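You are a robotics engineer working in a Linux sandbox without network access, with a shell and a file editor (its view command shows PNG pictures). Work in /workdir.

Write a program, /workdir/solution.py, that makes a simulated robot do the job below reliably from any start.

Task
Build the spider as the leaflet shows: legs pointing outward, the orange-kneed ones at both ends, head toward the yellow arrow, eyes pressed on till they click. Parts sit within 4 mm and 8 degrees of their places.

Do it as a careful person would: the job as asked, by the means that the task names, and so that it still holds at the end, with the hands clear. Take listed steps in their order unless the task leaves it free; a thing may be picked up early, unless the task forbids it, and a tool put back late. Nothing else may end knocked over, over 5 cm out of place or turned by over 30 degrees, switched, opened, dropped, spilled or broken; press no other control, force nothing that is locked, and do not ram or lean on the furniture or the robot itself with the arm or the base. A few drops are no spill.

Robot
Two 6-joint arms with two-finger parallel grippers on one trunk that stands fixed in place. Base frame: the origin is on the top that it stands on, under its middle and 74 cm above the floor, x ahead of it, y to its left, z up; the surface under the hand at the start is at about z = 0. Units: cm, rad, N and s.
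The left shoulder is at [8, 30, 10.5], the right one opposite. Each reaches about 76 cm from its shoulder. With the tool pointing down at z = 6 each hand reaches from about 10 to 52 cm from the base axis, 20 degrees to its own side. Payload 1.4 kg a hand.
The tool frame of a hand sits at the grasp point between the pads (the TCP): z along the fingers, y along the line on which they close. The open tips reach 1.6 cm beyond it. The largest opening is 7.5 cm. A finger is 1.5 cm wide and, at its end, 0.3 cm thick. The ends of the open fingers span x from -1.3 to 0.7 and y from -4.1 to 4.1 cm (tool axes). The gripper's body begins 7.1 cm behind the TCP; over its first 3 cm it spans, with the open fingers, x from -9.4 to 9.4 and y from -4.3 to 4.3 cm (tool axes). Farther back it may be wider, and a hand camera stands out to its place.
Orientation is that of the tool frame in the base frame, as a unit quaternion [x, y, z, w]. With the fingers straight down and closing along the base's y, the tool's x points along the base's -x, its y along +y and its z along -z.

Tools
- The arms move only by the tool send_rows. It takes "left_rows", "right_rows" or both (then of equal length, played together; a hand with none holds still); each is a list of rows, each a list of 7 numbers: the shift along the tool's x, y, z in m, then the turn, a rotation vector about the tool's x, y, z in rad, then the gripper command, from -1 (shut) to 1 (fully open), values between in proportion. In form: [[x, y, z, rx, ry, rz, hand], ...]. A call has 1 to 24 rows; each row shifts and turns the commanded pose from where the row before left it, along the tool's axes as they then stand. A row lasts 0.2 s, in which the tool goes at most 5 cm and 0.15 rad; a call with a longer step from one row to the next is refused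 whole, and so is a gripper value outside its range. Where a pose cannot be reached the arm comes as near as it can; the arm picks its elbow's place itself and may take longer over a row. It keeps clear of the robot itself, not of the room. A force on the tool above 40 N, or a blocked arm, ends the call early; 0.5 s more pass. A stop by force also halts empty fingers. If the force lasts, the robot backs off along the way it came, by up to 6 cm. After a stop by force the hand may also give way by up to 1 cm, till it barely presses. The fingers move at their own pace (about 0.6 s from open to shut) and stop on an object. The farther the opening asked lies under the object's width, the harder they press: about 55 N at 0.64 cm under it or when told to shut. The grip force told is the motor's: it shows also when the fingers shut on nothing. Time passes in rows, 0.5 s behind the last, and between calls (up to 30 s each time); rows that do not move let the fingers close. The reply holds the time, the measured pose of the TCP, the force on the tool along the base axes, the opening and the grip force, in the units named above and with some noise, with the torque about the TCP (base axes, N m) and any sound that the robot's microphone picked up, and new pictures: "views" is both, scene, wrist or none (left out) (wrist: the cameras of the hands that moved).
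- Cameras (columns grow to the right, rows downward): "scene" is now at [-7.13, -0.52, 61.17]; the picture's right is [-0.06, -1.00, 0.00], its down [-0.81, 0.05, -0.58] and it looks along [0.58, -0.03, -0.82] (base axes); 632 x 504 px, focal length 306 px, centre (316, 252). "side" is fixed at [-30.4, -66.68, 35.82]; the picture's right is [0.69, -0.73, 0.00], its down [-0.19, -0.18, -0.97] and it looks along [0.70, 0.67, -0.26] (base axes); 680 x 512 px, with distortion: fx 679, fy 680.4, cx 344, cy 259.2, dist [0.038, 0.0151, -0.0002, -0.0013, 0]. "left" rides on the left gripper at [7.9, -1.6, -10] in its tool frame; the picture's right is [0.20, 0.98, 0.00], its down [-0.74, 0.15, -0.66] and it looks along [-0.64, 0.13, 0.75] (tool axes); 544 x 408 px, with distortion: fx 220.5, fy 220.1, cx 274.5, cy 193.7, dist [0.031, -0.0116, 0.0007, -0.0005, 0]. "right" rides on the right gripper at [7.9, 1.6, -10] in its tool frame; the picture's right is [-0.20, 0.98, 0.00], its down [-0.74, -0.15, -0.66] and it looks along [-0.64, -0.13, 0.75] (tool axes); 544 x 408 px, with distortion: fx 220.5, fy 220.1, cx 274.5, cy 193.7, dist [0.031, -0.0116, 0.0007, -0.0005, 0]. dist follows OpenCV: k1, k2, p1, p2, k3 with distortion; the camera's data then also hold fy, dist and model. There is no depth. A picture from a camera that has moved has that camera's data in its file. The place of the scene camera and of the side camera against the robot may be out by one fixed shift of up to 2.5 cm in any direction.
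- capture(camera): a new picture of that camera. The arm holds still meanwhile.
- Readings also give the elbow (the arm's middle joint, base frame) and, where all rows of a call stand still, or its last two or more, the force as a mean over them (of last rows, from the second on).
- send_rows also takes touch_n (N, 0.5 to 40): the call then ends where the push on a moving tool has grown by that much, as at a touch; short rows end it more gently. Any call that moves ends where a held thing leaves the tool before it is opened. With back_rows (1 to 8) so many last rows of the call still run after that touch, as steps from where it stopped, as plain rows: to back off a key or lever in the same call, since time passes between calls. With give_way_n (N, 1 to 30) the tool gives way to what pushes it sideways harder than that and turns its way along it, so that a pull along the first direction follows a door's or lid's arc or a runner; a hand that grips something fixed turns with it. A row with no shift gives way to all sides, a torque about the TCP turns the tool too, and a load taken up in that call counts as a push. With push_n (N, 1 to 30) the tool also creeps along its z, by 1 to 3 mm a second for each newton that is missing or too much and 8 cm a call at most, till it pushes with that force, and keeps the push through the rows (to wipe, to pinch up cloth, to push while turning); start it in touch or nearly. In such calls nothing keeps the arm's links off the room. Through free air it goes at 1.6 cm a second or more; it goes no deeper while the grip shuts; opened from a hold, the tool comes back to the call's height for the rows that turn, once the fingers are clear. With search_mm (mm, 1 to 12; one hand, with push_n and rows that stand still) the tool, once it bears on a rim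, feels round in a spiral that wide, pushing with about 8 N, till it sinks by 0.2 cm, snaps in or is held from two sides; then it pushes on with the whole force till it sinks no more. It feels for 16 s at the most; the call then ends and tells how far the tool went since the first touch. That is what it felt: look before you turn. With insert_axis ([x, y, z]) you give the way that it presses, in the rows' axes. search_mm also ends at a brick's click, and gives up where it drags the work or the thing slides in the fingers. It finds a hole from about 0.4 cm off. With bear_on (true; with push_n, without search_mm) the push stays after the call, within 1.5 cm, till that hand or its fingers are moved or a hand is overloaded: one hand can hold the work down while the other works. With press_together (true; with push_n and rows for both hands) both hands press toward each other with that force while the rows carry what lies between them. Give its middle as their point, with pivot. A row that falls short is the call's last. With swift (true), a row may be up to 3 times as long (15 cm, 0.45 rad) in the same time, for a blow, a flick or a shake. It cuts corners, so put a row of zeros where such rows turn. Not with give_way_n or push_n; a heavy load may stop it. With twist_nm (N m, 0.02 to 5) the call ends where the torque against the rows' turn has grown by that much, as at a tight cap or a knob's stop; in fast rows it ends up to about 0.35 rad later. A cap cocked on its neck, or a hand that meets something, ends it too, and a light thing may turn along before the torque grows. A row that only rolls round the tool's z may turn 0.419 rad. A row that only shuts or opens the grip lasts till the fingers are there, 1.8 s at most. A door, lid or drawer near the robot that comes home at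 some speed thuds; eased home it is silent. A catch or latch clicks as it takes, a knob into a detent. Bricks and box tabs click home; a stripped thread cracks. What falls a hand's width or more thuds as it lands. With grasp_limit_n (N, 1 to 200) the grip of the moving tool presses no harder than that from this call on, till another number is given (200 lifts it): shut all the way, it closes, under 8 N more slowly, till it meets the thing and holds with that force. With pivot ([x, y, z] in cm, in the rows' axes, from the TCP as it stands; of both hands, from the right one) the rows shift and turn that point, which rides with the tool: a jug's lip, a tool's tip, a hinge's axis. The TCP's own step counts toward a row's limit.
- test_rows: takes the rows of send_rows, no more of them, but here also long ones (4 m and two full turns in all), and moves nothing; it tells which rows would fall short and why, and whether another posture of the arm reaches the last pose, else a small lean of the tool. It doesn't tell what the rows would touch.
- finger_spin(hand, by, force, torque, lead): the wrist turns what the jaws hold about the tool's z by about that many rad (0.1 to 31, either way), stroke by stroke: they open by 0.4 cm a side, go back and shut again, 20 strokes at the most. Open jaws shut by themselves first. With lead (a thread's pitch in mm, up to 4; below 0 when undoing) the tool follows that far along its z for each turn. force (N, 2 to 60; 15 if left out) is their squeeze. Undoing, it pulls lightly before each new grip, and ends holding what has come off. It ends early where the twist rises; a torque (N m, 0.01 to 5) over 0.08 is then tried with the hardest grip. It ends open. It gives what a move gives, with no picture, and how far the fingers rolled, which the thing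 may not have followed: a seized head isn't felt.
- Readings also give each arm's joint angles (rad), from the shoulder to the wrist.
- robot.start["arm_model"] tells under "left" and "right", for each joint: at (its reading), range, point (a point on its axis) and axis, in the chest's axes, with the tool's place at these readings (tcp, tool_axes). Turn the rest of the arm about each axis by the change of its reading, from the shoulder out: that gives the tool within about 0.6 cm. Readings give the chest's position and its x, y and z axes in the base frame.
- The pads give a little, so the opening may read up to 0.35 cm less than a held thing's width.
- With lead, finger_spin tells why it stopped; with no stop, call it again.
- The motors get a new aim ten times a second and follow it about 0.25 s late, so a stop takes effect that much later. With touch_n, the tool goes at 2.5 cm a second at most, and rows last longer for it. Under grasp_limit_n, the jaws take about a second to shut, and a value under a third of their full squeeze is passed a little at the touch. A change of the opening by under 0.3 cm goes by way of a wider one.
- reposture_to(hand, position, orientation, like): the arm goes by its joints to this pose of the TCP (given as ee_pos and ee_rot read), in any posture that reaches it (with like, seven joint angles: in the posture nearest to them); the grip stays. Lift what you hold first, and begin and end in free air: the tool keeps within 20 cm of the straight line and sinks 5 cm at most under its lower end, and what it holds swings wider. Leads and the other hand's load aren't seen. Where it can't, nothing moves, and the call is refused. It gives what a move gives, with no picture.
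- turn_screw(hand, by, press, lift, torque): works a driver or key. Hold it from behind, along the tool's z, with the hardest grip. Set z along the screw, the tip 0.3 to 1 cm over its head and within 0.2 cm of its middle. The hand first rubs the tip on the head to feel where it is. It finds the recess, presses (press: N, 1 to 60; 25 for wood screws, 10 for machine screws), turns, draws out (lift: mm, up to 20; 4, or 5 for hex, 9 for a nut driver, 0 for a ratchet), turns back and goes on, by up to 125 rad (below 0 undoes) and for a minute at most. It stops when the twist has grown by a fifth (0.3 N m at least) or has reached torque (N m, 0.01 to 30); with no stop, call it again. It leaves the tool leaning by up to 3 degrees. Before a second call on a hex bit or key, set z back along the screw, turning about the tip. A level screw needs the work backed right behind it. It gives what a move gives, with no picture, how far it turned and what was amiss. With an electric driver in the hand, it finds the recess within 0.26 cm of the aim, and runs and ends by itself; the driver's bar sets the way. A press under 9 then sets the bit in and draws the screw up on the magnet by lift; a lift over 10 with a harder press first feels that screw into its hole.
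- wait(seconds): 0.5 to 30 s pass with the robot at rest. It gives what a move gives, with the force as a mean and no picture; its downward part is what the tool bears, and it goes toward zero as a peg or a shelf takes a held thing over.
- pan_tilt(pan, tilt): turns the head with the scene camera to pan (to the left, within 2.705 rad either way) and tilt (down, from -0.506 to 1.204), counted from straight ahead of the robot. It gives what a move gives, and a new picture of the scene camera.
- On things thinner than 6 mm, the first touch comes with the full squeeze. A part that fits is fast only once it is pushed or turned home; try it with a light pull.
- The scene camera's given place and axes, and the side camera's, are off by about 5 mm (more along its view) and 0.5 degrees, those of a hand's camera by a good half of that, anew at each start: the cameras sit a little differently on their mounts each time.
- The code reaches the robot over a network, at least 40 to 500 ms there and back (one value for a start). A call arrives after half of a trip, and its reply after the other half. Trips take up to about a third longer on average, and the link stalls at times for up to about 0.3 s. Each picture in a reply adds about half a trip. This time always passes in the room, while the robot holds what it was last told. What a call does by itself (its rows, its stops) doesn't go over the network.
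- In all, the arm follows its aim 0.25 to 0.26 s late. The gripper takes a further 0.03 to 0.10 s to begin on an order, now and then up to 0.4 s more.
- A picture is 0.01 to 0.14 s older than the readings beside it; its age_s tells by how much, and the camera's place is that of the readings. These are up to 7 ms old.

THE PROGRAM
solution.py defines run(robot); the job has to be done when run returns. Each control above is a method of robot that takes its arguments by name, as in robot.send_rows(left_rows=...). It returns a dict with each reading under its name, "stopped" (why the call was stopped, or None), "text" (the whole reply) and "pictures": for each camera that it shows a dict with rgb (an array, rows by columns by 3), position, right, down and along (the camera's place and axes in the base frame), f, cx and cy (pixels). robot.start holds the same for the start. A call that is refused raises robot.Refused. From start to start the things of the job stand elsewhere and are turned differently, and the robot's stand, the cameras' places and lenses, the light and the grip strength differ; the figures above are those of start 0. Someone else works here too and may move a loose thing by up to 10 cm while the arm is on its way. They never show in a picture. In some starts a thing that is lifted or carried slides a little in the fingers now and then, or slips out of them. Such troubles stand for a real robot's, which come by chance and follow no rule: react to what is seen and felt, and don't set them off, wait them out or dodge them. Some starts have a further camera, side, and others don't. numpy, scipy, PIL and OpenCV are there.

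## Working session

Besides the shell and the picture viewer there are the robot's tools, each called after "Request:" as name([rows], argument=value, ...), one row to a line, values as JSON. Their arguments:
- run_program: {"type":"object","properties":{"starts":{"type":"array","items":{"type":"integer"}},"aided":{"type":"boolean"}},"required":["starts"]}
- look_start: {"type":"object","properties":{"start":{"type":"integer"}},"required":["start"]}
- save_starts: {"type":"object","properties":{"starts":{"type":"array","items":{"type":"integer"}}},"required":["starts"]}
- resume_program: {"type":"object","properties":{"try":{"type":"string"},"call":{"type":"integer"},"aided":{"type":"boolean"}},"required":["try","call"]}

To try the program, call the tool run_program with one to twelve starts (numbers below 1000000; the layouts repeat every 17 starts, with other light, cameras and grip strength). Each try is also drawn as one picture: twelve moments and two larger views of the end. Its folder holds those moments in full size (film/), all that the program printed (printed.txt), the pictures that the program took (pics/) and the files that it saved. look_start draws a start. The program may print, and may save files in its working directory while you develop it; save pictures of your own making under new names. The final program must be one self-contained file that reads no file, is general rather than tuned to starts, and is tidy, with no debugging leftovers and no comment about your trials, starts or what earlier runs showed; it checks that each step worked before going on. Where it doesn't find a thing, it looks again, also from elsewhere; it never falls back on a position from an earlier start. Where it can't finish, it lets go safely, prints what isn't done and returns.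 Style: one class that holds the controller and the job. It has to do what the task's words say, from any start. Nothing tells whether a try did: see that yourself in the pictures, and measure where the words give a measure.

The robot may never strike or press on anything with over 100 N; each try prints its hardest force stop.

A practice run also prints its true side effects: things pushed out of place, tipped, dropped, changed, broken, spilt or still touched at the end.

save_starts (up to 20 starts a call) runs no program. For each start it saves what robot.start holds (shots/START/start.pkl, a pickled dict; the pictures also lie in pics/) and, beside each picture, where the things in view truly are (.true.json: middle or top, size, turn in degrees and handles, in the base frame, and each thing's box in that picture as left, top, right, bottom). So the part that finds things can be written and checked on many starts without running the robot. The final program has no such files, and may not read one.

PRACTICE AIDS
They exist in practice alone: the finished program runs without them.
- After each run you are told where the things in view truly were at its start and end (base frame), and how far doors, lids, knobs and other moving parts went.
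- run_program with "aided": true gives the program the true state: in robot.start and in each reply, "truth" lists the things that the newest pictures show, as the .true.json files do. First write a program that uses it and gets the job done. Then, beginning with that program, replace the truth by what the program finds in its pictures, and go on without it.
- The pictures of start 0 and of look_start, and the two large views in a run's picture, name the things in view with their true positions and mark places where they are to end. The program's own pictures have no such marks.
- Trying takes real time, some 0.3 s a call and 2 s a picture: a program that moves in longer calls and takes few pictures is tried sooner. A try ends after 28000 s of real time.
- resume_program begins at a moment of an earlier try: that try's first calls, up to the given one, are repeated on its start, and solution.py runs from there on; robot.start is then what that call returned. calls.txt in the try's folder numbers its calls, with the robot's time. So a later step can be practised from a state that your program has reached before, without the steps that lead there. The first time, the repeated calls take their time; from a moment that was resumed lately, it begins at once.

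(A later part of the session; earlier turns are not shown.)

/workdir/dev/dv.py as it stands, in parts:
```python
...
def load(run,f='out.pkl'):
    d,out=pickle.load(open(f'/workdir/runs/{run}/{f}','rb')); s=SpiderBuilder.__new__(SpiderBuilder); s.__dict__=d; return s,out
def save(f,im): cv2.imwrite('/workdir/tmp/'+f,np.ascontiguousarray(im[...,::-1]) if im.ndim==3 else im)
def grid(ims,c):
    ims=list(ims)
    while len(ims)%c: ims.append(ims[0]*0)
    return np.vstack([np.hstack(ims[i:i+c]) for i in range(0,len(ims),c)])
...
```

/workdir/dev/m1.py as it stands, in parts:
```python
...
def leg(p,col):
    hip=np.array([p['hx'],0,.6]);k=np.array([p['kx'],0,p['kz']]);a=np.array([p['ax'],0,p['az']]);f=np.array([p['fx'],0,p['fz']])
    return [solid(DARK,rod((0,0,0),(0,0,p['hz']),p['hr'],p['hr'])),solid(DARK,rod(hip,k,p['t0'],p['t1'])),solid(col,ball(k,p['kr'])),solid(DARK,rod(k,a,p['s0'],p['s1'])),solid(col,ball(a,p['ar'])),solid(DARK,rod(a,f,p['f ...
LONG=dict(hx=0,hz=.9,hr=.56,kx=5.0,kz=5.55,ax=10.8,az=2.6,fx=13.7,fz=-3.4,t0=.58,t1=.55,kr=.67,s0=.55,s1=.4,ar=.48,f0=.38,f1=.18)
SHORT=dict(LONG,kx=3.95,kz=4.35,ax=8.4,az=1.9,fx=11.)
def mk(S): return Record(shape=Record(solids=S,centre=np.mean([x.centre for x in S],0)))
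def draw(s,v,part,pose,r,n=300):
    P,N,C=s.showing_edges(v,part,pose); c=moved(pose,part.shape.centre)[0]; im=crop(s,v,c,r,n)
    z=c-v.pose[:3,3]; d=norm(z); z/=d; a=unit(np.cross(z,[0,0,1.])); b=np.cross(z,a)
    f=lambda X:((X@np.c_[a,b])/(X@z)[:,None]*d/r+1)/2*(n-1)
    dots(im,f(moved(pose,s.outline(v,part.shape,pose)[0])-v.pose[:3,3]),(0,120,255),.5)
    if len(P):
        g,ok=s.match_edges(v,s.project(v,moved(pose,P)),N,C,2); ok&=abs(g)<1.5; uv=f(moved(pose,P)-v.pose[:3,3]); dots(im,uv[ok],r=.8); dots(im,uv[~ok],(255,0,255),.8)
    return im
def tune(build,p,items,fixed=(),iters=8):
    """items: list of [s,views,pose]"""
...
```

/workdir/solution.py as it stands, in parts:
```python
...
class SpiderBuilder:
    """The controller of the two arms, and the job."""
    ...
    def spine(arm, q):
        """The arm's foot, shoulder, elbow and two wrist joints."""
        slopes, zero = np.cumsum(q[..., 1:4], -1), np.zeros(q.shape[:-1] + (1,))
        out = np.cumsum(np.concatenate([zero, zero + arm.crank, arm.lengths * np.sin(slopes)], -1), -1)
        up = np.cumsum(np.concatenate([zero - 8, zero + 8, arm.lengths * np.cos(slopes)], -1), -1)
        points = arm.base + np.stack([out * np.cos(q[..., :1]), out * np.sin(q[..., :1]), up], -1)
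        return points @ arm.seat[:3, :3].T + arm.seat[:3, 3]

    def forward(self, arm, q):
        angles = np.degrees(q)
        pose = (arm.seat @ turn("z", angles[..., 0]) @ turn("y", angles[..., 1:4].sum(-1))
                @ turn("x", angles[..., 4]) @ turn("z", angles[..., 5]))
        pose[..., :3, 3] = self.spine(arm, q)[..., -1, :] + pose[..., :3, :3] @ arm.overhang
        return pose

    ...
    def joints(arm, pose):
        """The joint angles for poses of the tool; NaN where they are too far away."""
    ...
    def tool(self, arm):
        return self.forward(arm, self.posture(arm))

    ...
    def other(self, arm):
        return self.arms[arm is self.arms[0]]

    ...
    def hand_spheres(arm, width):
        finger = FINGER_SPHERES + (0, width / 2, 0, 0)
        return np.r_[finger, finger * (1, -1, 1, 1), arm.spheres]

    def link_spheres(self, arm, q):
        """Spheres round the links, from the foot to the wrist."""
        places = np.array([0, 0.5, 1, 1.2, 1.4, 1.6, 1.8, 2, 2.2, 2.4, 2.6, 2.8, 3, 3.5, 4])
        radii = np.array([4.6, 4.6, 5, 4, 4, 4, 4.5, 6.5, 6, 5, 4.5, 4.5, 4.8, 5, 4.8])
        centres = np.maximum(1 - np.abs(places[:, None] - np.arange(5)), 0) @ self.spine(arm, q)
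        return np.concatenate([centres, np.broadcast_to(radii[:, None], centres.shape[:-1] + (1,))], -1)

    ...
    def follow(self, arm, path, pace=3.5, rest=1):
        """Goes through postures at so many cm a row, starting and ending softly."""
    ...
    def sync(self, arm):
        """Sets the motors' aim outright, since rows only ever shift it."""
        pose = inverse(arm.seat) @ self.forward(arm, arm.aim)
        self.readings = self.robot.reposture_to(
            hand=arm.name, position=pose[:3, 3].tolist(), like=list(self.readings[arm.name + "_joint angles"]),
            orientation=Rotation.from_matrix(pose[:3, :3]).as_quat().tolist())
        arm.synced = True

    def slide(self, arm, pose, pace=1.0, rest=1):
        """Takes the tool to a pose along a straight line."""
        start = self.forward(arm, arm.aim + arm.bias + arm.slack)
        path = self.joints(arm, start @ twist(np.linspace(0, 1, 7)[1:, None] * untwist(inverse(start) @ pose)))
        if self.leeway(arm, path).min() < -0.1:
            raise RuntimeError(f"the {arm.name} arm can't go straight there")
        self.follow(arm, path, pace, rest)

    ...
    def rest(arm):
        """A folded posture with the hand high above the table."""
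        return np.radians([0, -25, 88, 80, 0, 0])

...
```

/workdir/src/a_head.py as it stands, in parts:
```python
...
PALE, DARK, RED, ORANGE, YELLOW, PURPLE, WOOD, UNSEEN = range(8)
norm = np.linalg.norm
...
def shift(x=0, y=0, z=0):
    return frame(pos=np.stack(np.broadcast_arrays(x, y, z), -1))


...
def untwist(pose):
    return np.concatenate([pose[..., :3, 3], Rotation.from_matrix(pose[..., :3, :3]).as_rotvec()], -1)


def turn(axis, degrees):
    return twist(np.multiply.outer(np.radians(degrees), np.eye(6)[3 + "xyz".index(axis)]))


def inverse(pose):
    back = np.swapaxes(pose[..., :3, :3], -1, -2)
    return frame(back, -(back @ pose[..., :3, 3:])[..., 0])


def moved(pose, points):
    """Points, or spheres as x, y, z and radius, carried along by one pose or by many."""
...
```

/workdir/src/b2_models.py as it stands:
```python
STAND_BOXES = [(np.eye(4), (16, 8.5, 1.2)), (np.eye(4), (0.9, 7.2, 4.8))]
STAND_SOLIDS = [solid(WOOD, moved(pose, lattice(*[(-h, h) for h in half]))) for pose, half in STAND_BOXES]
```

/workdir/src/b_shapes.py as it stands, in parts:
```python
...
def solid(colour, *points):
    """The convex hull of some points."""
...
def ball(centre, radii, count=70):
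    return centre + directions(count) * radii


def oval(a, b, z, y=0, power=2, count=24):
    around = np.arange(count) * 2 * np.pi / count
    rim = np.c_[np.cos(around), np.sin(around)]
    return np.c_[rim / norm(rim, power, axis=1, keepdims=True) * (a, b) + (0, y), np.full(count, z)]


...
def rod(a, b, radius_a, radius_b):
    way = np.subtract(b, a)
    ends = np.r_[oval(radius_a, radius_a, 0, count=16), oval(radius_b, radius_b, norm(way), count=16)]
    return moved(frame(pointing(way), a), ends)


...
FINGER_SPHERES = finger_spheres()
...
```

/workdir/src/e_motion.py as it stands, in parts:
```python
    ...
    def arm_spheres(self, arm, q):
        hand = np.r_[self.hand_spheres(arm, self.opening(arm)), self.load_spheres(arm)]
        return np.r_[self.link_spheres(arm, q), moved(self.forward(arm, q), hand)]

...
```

View /workdir/tmp/a.png

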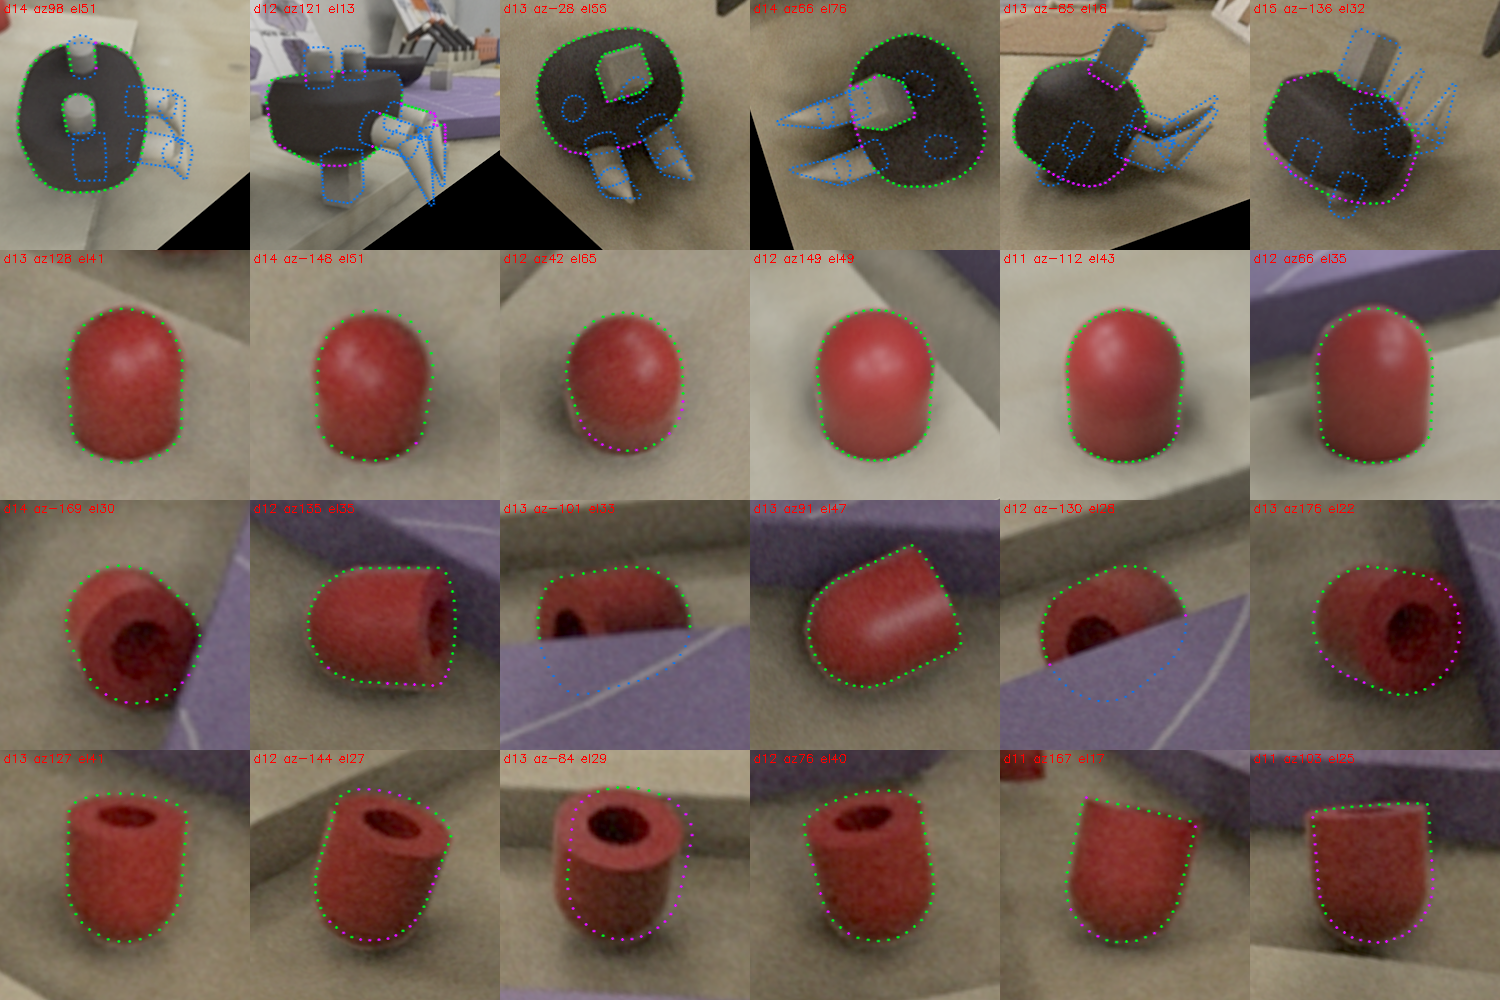

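```bash
cd /workdir/dev; cat > m5.py <<'E'
from m2 import *
ims=[]
def ctx(run):
    s,o=load(run); tb=[t for t in o['truth'] if 'board' in t['name']][0]; D=shift(*(s.board[:2,3]-tb['centre'][:2])); legs=[]
    for t in o['truth']:
        if 'leg' in t['name']:
            L='long' in t['name']; p=mk(leg(LONG,ORANGE) if L else leg(SHORT,PALE)); p.pose=D@shift(*t['centre'][:2],4.8)@turn('z',t['yaw'])@shift(x=-t['size'][0]/2+.58); p.long=L; legs.append(p)
    return s,o,D,legs
for name,PAR,col in(('long',LONG,ORANGE),('short',SHORT,PALE)):
    I=[]
    for run in ['011_start3','011_start7','011_start12']:
        for k in load(run)[1]:
            if k.startswith(name):
                s,o,D,legs=ctx(run); c=(D@o['P'+k])[:3,3]; me=min(legs,key=lambda p:norm(moved(p.pose,(6,0,1))[0]-c)); s.parts=[p for p in legs if p is not me]; s.stands=[D@x for x in s.stands]
                I.append([s,o[k],me.pose]); del o
    part=tune(lambda p:leg(p,col),PAR,I,iters=7)
    for s,V,P in I: print(P[:3,3],np.degrees(untwist(P)[3:]))
    ims+=[draw(s,v,part,P,7.5 if name=='long' else 6.5,380) for s,V,P in I[2:] for v in V[1:2]]
save('a.png',grid(ims,4))
E
python m5.py
```

```text
rms 0.43 {'hx': -0.34, 'hz': 0.76, 'hr': 0.67, 'kx': 4.77, 'kz': 5.79, 'ax': 10.4, 'az': 2.98, 'fx': 13.93, 'fz': -3.16, 't0': 0.46, 't1': 0.78, 'kr': 0.79, 's0': 0.62, 's1': 0.51, 'ar': 0.61, 'f0': 0.53, 'f1': 0.21}
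bbox [-0.67 -0.78 -3.36] [14.12  0.78  6.57] [14.8   1.57  9.93]
[ 38.1  -26.7    4.87] [-0.2   1.44 -5.87]
[33.58 26.28  4.81] [1.   2.11 1.73]
[ 39.14 -27.81   4.75] [1.32 1.77 6.41]
[37.8  25.89  4.88] [-0.34  2.3   0.25]
[ 37.06 -27.76   4.89] [-0.67  1.32 -3.74]
[37.2  25.74  4.89] [ 0.47  1.96 -1.6 ]
rms 0.4 {'hx': -0.34, 'hz': 0.82, 'hr': 0.67, 'kx': 3.78, 'kz': 4.71, 'ax': 8.41, 'az': 2.31, 'fx': 11.18, 'fz': -3.13, 't0': 0.47, 't1': 0.75, 'kr': 0.78, 's0': 0.75, 's1': 0.37, 'ar': 0.49, 'f0': 0.47, 'f1': 0.24}
bbox [-0.67 -0.78 -3.35] [11.41  0.77  5.48] [12.08  1.55  8.83]
[ 37.26 -35.13   4.93] [-1.08  3.18 -5.91]
[33.36 30.43  4.73] [-1.46  2.4   1.53]
[ 40.2  -36.34   4.79] [-0.15  2.31  7.57]
[37.82 30.09  4.81] [0.22 2.6  0.24]
[ 36.54 -36.15   4.9 ] [-0.54  2.04 -3.54]
[37.28 29.91  4.84] [ 0.69  2.9  -1.55]
```

View /workdir/tmp/a.png

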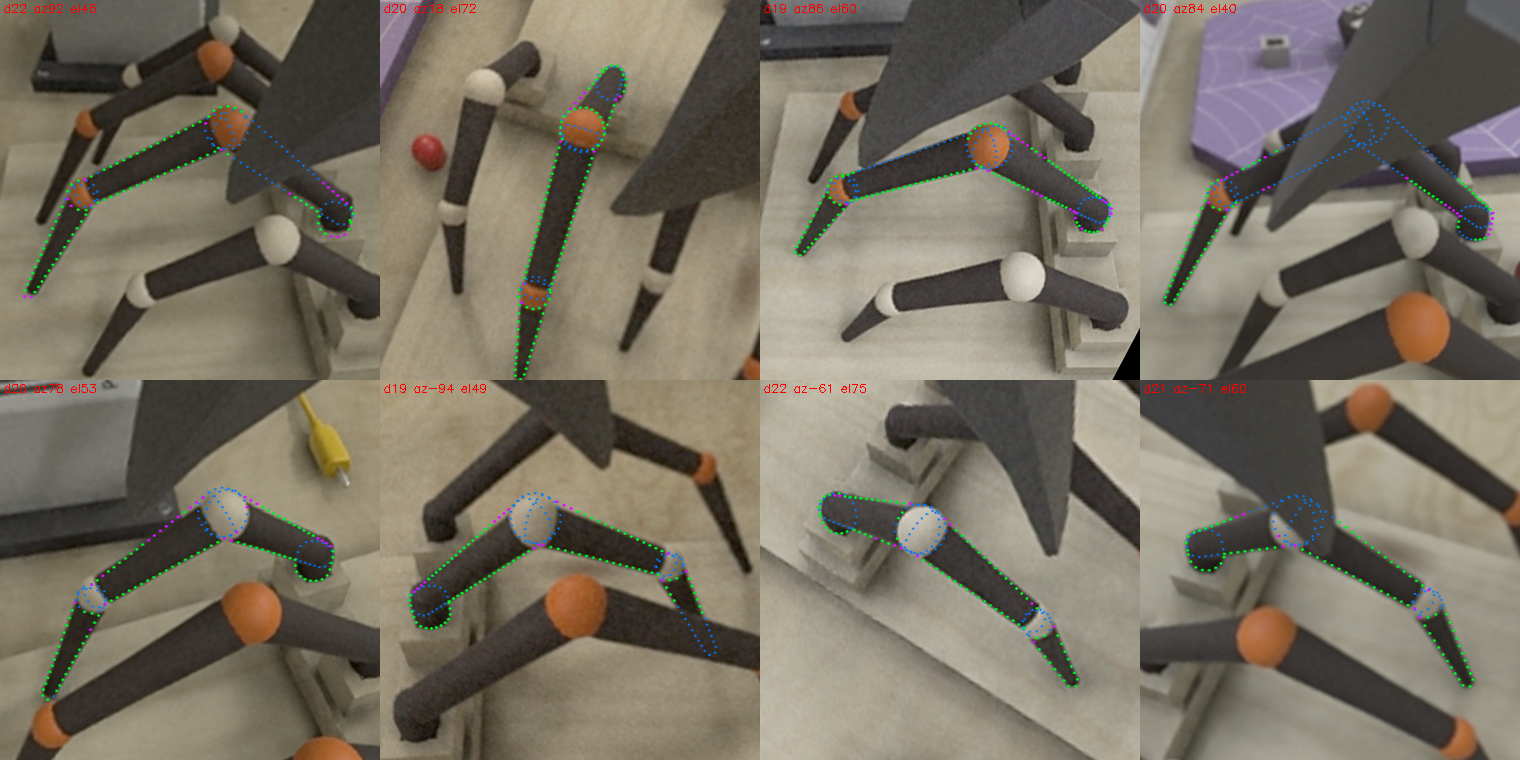

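```bash
cd /workdir/dev; cat > m5.py <<'E'
from m2 import *
def leg(p,col):
    hip=np.array([0,0,p['hz']]);k=np.array([p['kx'],0,p['kz']]);a=np.array([p['ax'],0,p['az']]);f=np.array([p['fx'],0,p['fz']])
    return [solid(DARK,oval(p['hr'],p['hr'],0),ball(hip,p['hb'])),solid(DARK,rod(hip,k,p['t0'],p['t1'])),solid(col,ball(k,p['kr'])),solid(DARK,rod(k,a,p['s0'],p['s1'])),solid(col,ball(a,p['ar'])),solid(DARK,rod(a,f,p['f0'],p['f1']),ball(f,p['f1'],20))]
LONG=dict(hz=.8,hr=.64,hb=.64,kx=4.95,kz=5.6,ax=10.5,az=2.65,fx=13.75,fz=-3.4,t0=.62,t1=.62,kr=.78,s0=.62,s1=.46,ar=.56,f0=.46,f1=.2)
SHORT=dict(LONG,kx=3.95,kz=4.45,ax=8.45,az=1.95,fx=11.)
def ctx(run):
    s,o=load(run); tb=[t for t in o['truth'] if 'board' in t['name']][0]; D=shift(*(s.board[:2,3]-tb['centre'][:2])); legs=[]
    for t in o['truth']:
        if 'leg' in t['name']:
            L='long' in t['name']; p=mk(leg(LONG,ORANGE) if L else leg(SHORT,PALE)); p.pose=D@shift(*t['centre'][:2],4.8)@turn('z',t['yaw'])@shift(x=-t['size'][0]/2+.58); p.long=L; legs.append(p)
    return s,o,D,legs
if __name__=='__main__':
  ims=[]
  for name,PAR,col in(('long',LONG,ORANGE),('short',SHORT,PALE)):
    I=[]
    for run in ['011_start3','011_start7','011_start12']:
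        for k in load(run)[1]:
            if k.startswith(name):
                s,o,D,legs=ctx(run); c=(D@o['P'+k])[:3,3]; me=min(legs,key=lambda p:norm(moved(p.pose,(6,0,1))[0]-c)); s.parts=[p for p in legs if p is not me]; s.stands=[]
                I.append([s,o[k],me.pose]); del o
    P0=[x[2] for x in I]
    part=tune(lambda p:leg(p,col),PAR,I,iters=6,fixed=('t0','t1','s0','fz'))
    for (s,V,P),Q in zip(I,P0): print(untwist(inverse(Q)@P)*[1,1,1,57,57,57])
    ims+=[draw(s,v,part,P,7.5 if name=='long' else 6.5,380) for s,V,P in I[2:] for v in V[2:3]]
  save('a.png',grid(ims,4))
E
python m5.py
```

```text
rms 0.37 {'hz': 0.84, 'hr': 0.7, 'hb': 0.6, 'kx': 4.86, 'kz': 5.61, 'ax': 10.45, 'az': 2.78, 'fx': 13.82, 'fz': -3.4, 't0': 0.62, 't1': 0.62, 'kr': 0.79, 's0': 0.62, 's1': 0.52, 'ar': 0.61, 'f0': 0.51, 'f1': 0.24}
bbox [-0.7  -0.79 -3.63] [14.05  0.78  6.39] [14.75  1.56 10.02]
[-0.08 -0.27  0.14 -0.3   0.66  0.23]
[-0.09  0.15  0.05  0.84  1.02 -0.24]
[-0.09  0.06  0.    1.35  0.72 -1.58]
[ 0.22  0.13  0.09 -0.15  1.15  0.23]
[-0.23 -0.27  0.16 -0.57  0.59 -0.77]
[ 0.08  0.16  0.15  0.32  0.91 -0.58]
rms 0.36 {'hz': 0.88, 'hr': 0.7, 'hb': 0.62, 'kx': 3.82, 'kz': 4.44, 'ax': 8.35, 'az': 2.26, 'fx': 11.18, 'fz': -3.4, 't0': 0.62, 't1': 0.62, 'kr': 0.79, 's0': 0.62, 's1': 0.51, 'ar': 0.62, 'f0': 0.51, 'f1': 0.23}
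bbox [-0.7  -0.79 -3.62] [11.39  0.78  5.22] [12.09  1.57  8.84]
[-0.08 -0.32  0.15 -0.88  1.75 -0.01]
[-0.03  0.08  0.05 -0.65  1.93 -0.21]
[-0.22 -0.14  0.05  0.23  1.15 -0.35]
[0.18 0.12 0.05 0.06 1.44 0.15]
[-0.31 -0.31  0.2  -0.42  1.21 -0.44]
[ 0.13  0.16  0.1   0.61  1.95 -0.63]
```

View /workdir/tmp/a.png

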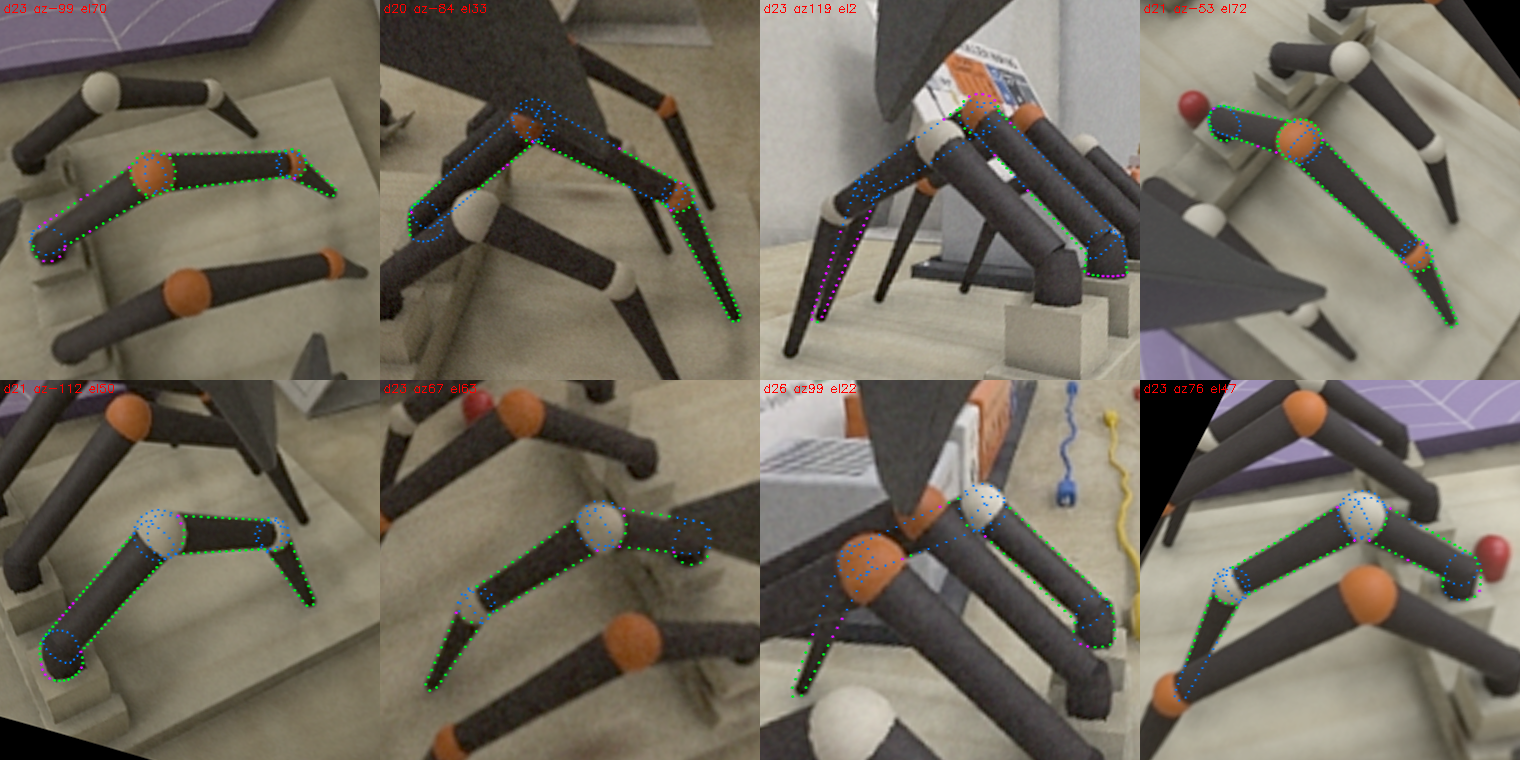

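```bash
cd /workdir
cat > src/build.sh <<'E'
#!/bin/bash
# build.sh tail.py : dev build; build.sh : final build
cd /workdir/src
if [ -n "$1" ]; then cat a_head.py b_shapes.py b2_models.py [c-h]_*.py $1 > ../solution.py
else cat a_head.py b_shapes.py b2_models.py [c-h]_*.py z_run.py | grep -v '#DEV' > ../solution.py; fi
python -m py_compile ../solution.py
E
chmod +x src/build.sh
cat > src/x_map.py <<'E'
    def raise_arms(self):
        for arm in self.arms:
            self.slide(arm, shift(z=3) @ self.tool(arm) @ turn("y", -8), pace=2, rest=0)
            self.slide(arm, shift(x=-3, z=9) @ self.tool(arm) @ turn("y", -25), pace=3, rest=0)
            self.follow(arm, [self.rest(arm)])
            self.sync(arm)

import pickle,time
def run(robot):
    s=SpiderBuilder(robot); out=[]; s.raise_arms(); rng=s.random
    def own(arm,q):
        hand,links=moved(s.forward(arm,q),s.hand_spheres(arm,7.5)),s.link_spheres(arm,q)
        return (norm(hand[:,:,None,:3]-links[:,None,:11,:3],axis=-1)-hand[:,:,3:]-links[:,None,:11,3]).min((1,2))
    def test(arm,q,tag):
        Q=np.linspace(arm.aim,q,25); P=s.forward(arm,Q); st=untwist(inverse(P[:-1])@P[1:])*np.repeat([.01,1],3)
        try: r=robot.test_rows(**{arm.name+'_rows':np.c_[st,np.ones(24)].tolist()})['text']
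        except robot.Refused as e: r='refused '+str(e)
        out.append((tag,arm.name,Q,s.other(arm).aim,r))
    try:
        for arm in s.arms:
            q=rng.uniform(arm.low,arm.high,(60000,6)); q[:,0]=rng.uniform(-1.8,1.8,len(q)); T=s.forward(arm,q)
            k=(T[:,2,3]>1)&(T[:,2,2]<-.3)&(s.spine(arm,q)[:,2:,2].min(1)>6)&(T[:,0,3]>0)&(norm(s.joints(arm,T)-q,axis=1)<1e-3); q,T=q[k],T[k]; g=own(arm,q)
            for x in q[(g<1)&(g>-3)][:70]: test(arm,x,'own')
            for x in q[(norm(T[:,:2,3],axis=1)<12)&(T[:,2,3]<25)][:25]: test(arm,x,'mast')
        s.follow(s.arms[0],[np.radians([-45,30,75,65,0,0])]); c=s.tool(s.arms[0])[:3,3]
        for x in q[(norm(T[:,:3,3]-c-(0,0,8),axis=1)<14)][:40]: test(arm,x,'other')
        print(len(out),out[0][-1],out[-1][-1])
    finally:
        s.robot=None; pickle.dump((s.__dict__,out),open('out.pkl','wb'))
E
src/build.sh x_map.py
```

```text
(no output)
```

Request:
run_program(starts=[0], aided=true)

```text
start 0: the program ran to its end; ended at 79 s after 239 calls; force stops 0; side effects: spider base is still touched; picture: runs/012_start0/film.png
truly, at the start (base frame, cm): web board middle [34.7, 1.5, 2.6], turned -93.0 degrees; long spider leg middle [37.9, -27.8, 6.1], turned 5.0 degrees; long spider leg middle [37.6, -23.7, 6.1], turned 5.0 degrees; short spider leg middle [37.0, -32.1, 5.5], turned 5.0 degrees; short spider leg middle [35.9, -19.6, 5.5], turned 5.0 degrees; short spider leg middle [44.5, 21.9, 5.5], turned 0.0 degrees; short spider leg middle [44.4, 30.3, 5.5], turned 0.0 degrees; long spider leg middle [45.8, 26.1, 6.1], turned 0.0 degrees; long spider leg middle [45.7, 34.5, 6.1], turned 0.0 degrees; spider abdomen middle [23.8, -36.6, 3.6], turned -96.0 degrees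; spider head middle [30.1, 33.9, 3.8], turned 47.0 degrees; spider eye middle [25.9, 21.4, 2.2], turned -53.0 degrees; spider eye middle [35.8, 20.2, 2.2], turned 4.0 degrees; parts stand middle [39.2, 28.2, 2.4], turned -90.0 degrees; parts stand middle [31.2, -26.3, 2.4], turned -85.0 degrees; yellow plug middle [34.9, -46.0, 0.7], turned 176.0 degrees
truly, at the end (base frame, cm): web board middle [34.7, 1.5, 2.6], turned -93.0 degrees; long spider leg middle [37.9, -27.8, 6.1], turned 5.0 degrees; long spider leg middle [37.6, -23.7, 6.1], turned 5.0 degrees; short spider leg middle [37.0, -32.1, 5.5], turned 5.0 degrees; short spider leg middle [35.9, -19.6, 5.5], turned 5.0 degrees; short spider leg middle [44.5, 21.9, 5.5], turned 0.0 degrees; short spider leg middle [44.4, 30.3, 5.5], turned 0.0 degrees; long spider leg middle [45.8, 26.1, 6.1], turned 0.0 degrees; long spider leg middle [45.7, 34.5, 6.1], turned 0.0 degrees; spider abdomen middle [23.8, -36.6, 3.6], turned -96.0 degrees; spider head middle [30.1, 33.9, 3.8], turned 47.0 degrees; spider eye middle [25.9, 21.4, 2.2], turned -53.0 degrees; spider eye middle [35.8, 20.2, 2.2], turned 4.0 degrees; parts stand middle [39.2, 28.2, 2.4], turned -90.0 degrees; parts stand middle [31.2, -26.3, 2.4], turned -85.0 degrees; yellow plug middle [34.9, -46.0, 0.7], turned 176.0 degrees
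230 left hand would fall short: row 22, 23, 24 (row 22: the arm would meet the robot's body; short by 0.3 cm and 0.087 rad; no clear posture reaches the last pose from here; it does with the tool turned by [0.017, 0.175, -0.192] rad about the base axes) right hand would fall short: row 18, 19, 20, 21, 22, 23, 24 (row 18: the arm would meet the other arm; short by 1.1 cm and 0.035 rad; no clear posture reaches the last pose from here)
```

```bash
cd /workdir/dev; cat > k1.py <<'E'
from dv import *
import re,collections
s,out=load('012_start0'); A={a.name:a for a in s.arms}; cnt=collections.Counter(); R=[]
for tag,n,Q,qo,r in out:
    m=re.search(r'\(row (\d+): ([^;]*);',r); cnt[tag,m and m[2]]+=1
    R.append((tag,A[n],Q,qo,int(m[1]) if m else None,m and m[2]))
print(cnt)
def pairs(arm,q):
    h,l=moved(s.forward(arm,q),s.hand_spheres(arm,7.5)),s.link_spheres(arm,q)[:11]
    return cdist(h[:,:3],l[:,:3])-h[:,3:]-l[:,3]
nf=2*len(FINGER_SPHERES); grp=lambda i:'finger' if i<nf else 'body' if i<nf+15 else 'motor' if i<nf+17 else 'cam'
def mast(arm,q):
    S=np.r_[moved(s.forward(arm,q),s.hand_spheres(arm,7.5)),s.link_spheres(arm,q)[4:]]; b=np.abs(S[:,:3]-(-3,0,0))-(6.5,3.5,80); return (norm(np.maximum(b,0),axis=1)-S[:,3]).min()
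D=collections.defaultdict(list); G=collections.defaultdict(list)
for tag,arm,Q,qo,k,why in R:
    for q in Q[1:k]:
        g=pairs(arm,q); i,j=np.unravel_index(g.argmin(),g.shape); G[grp(i),int(j)].append(g.min())
    if not k: continue
    q=Q[k]; g=pairs(arm,q); i,j=np.unravel_index(g.argmin(),g.shape)
    if 'other' in why: D['other'].append(float(min((cdist(a[:,:3],b[:,:3])-a[:,3:]-b[:,3]).min() for a,b in[(s.arm_spheres(arm,q),s.arm_spheres(s.other(arm),qo))]))); continue
    if mast(arm,q)<g.min(): D['mast'].append(mast(arm,q))
    else: D[why[-12:],grp(i),int(j)].append(g.min())
    if min(g.min(),mast(arm,q))>1.2: print(tag,arm.name,why[-12:],np.degrees(q).round(),grp(i),j,g.min().round(1),mast(arm,q).round(1),'rad',norm(s.spine(arm,q)[-1,:2]-arm.base[:2]).round(1))
for k in sorted(D,key=str): print(k,np.sort(D[k]).round(1), 'ok down to',np.min(G.get(k[1:],[9])).round(1))
E
python k1.py
```

```text
Counter({('own', "the arm would meet the robot's body"): 76, ('own', None): 64, ('other', 'the arm would meet the other arm'): 39, ('mast', None): 29, ('mast', "the arm would meet the robot's body"): 21, ('other', None): 1})
own left robot's body [-51. -15. 126.  76.   7. -55.] finger 2 1.4 7.8 rad 17.8
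own left robot's body [-27.  10. 121.  83.  29. -19.] finger 2 2.5 11.4 rad 21.5
own left robot's body [ 81.   3. 123.  85.  11.  41.] finger 2 1.2 23.7 rad 20.2
own left robot's body [ 67.  21. 122.  83.  28. -70.] finger 1 2.7 28.2 rad 21.2
own right robot's body [ 22.  13. 131.  77. -43.  72.] finger 1 1.4 10.8 rad 17.9
own right robot's body [ 67. -11. 123.  79.   1.  79.] finger 2 2.5 3.5 rad 18.9
("robot's body", 'body', 2) [-1.5] ok down to -1.4
("robot's body", 'cam', 2) [-1.9 -1.8 -1.7 -1.7 -1.6 -1.6 -1.6 -1.5 -1.4 -1.4 -1.4 -1.3 -1.3 -1.3 -1.1 -0.9 -0.8 -0.5 -0.3 -0.3 -0.3  0. ] ok down to -1.8
("robot's body", 'cam', 3) [-1.6 -1.6 -1.5 -1.3 -1.2 -1.2 -1.1 -1.  -1.  -0.9 -0.8 -0.8 -0.8 -0.3 -0.3 -0.2 -0.1  0. ] ok down to -1.2
("robot's body", 'cam', 4) [-1.6 -1.5 -1.1  0.5] ok down to -1.3
("robot's body", 'finger', 0) [-1.1] ok down to -0.0
("robot's body", 'finger', 1) [1.4 2.7] ok down to -1.4
("robot's body", 'finger', 2) [-1.9 -1.8 -1.6 -1.5 -1.5 -1.4 -1.4 -1.4 -1.2 -1.1 -0.8 -0.8 -0.6 -0.2 -0.2  0.   0.3  0.3  0.9  0.9  1.2  1.4  2.5  2.5] ok down to -1.7
("robot's body", 'motor', 2) [-0.8] ok down to -1.3
mast [-4.8 -4.2 -3.1 -3.  -2.9 -2.4 -2.4 -2.3 -2.3 -2.3 -1.7 -1.7 -1.7 -1.6 -0.8 -0.5 -0.2 -0.   0.2  0.4  0.6  0.6  0.9  1. ] ok down to 9
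other [-3.4 -2.9 -2.3 -1.6 -1.5 -1.5 -1.3 -1.  -1.  -1.  -0.9 -0.9 -0.8 -0.8 -0.5 -0.5 -0.5 -0.4 -0.2 -0.1  0.4  0.7  1.   1.1  1.4  1.4  1.5  1.9  2.1  2.3  2.5  2.5  2.6
  2.6  2.8  3.1  3.2  3.3  5. ] ok down to 9
```

```bash
cd /workdir/dev; cat > k2.py <<'E'
exec(open('k1.py').read().split('D=coll')[0])
from scipy.optimize import least_squares
B=[]
for tag,arm,Q,qo,k,why in R:
    if not k: continue
    q=(Q[k]+Q[k-1])/2; T=inverse(s.forward(arm,q)); m=np.array([1,arm.side,1,1])
    if 'other' in why:
        o=s.other(arm); a,b=s.arm_spheres(arm,q),s.arm_spheres(o,qo); g=cdist(a[:,:3],b[:,:3])-a[:,3:]-b[:,3]; i,j=np.unravel_index(g.argmin(),g.shape)
        if g.min()>1.3: print('other',g.min().round(1),i if i<15 else grp(i-15),j if j<15 else grp(j-15),moved(T,b[j])[0,:3].round(),moved(inverse(s.forward(o,qo)),a[i])[0,:3].round())
    elif mast(arm,q)>pairs(arm,q).min()>.4: print('own',pairs(arm,q).min().round(1),(moved(T,s.link_spheres(arm,q)[:3])*m)[:,:3].round(1).tolist(), (inverse(T)[:3,3]-arm.base*(1,1,0)).round(1))
E
python k2.py
```

```text
Counter({('own', "the arm would meet the robot's body"): 76, ('own', None): 64, ('other', 'the arm would meet the other arm'): 39, ('mast', None): 29, ('mast', "the arm would meet the robot's body"): 21, ('other', None): 1})
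own 1.8 [[3.6, 14.4, 2.4], [3.6, 13.6, -1.6], [3.6, 12.8, -5.6]] [  4.8 -14.2   4.4]
own 2.9 [[3.6, 13.5, 2.5], [5.4, 12.2, -0.9], [7.3, 10.9, -4.4]] [  5.5 -12.9   4.8]
own 0.5 [[-5.8, -14.5, -1.2], [-2.7, -13.5, -3.7], [0.3, -12.5, -6.3]] [13.7 -5.3  7.9]
own 0.7 [[7.2, 1.3, 7.2], [9.3, 1.3, 3.6], [11.4, 1.3, 0.1]] [5.8 8.4 2.5]
own 1.6 [[6.9, -4.2, 4.8], [7.2, -5.4, 0.9], [7.6, -6.7, -3.0]] [2.2 9.1 3. ]
own 3.3 [[-9.4, 12.9, 1.7], [-7.1, 14.2, -1.5], [-4.8, 15.5, -4.6]] [14.9  5.9  2.2]
own 1.1 [[2.3, 14.1, 2.2], [2.1, 13.5, -1.9], [1.9, 12.9, -5.9]] [ 5.9 13.1  3.6]
own 1.9 [[-12.6, 12.6, -3.3], [-9.7, 13.4, -6.1], [-6.8, 14.2, -8.8]] [ 5.3 17.3  4.2]
own 1.0 [[-3.5, 15.7, -3.2], [-2.0, 14.2, -6.7], [-0.5, 12.7, -10.2]] [ 4.1 15.8  4.2]
own 0.8 [[-14.0, 12.0, -2.1], [-10.9, 12.4, -4.8], [-7.8, 12.9, -7.5]] [ 1.4 17.7  8. ]
own 2.7 [[-0.7, 15.1, 4.0], [-0.8, 14.8, -0.1], [-0.9, 14.6, -4.2]] [ 2.6 15.3  3.7]
other 3.0 finger 12 [-10.  15. -10.] [-14.  -1. -23.]
other 1.9 finger 13 [-2. 14. -9.] [-12.  -4. -20.]
other 2.3 finger 13 [-0. 14. -4.] [-12.  -5. -20.]
other 3.8 finger body [6. 6. 2.] [-14.   0. -10.]
other 3.0 finger 12 [ 4. 13. -1.] [-12.  -5. -26.]
other 3.3 finger 14 [ 4. 11.  4.] [-12.  -3. -15.]
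other 3.6 14 12 [-17.  -1. -18.] [-11. -11. -26.]
other 5.8 finger 13 [-0. 14.  5.] [-15.  -3. -18.]
other 2.1 finger 12 [-10.  -3.   3.] [ -9.  -5. -29.]
other 3.7 finger body [-1. 12. -2.] [-15.  -5. -11.]
other 2.8 finger 13 [-11.  14.  -9.] [-14.  -1. -23.]
other 3.6 finger 12 [9. 3. 1.] [-13.   1. -25.]
other 3.4 finger 13 [ 6. 13. -9.] [-13.  -5. -20.]
other 2.2 finger body [2. 8. 1.] [-12.  -5. -12.]
other 3.3 finger body [ 5.  8. -0.] [-14.  -2. -13.]
other 3.3 finger 14 [-13.  14.  -3.] [-13.  -4. -17.]
other 1.5 finger 12 [-5. 13. -6.] [-12.   2. -26.]
```

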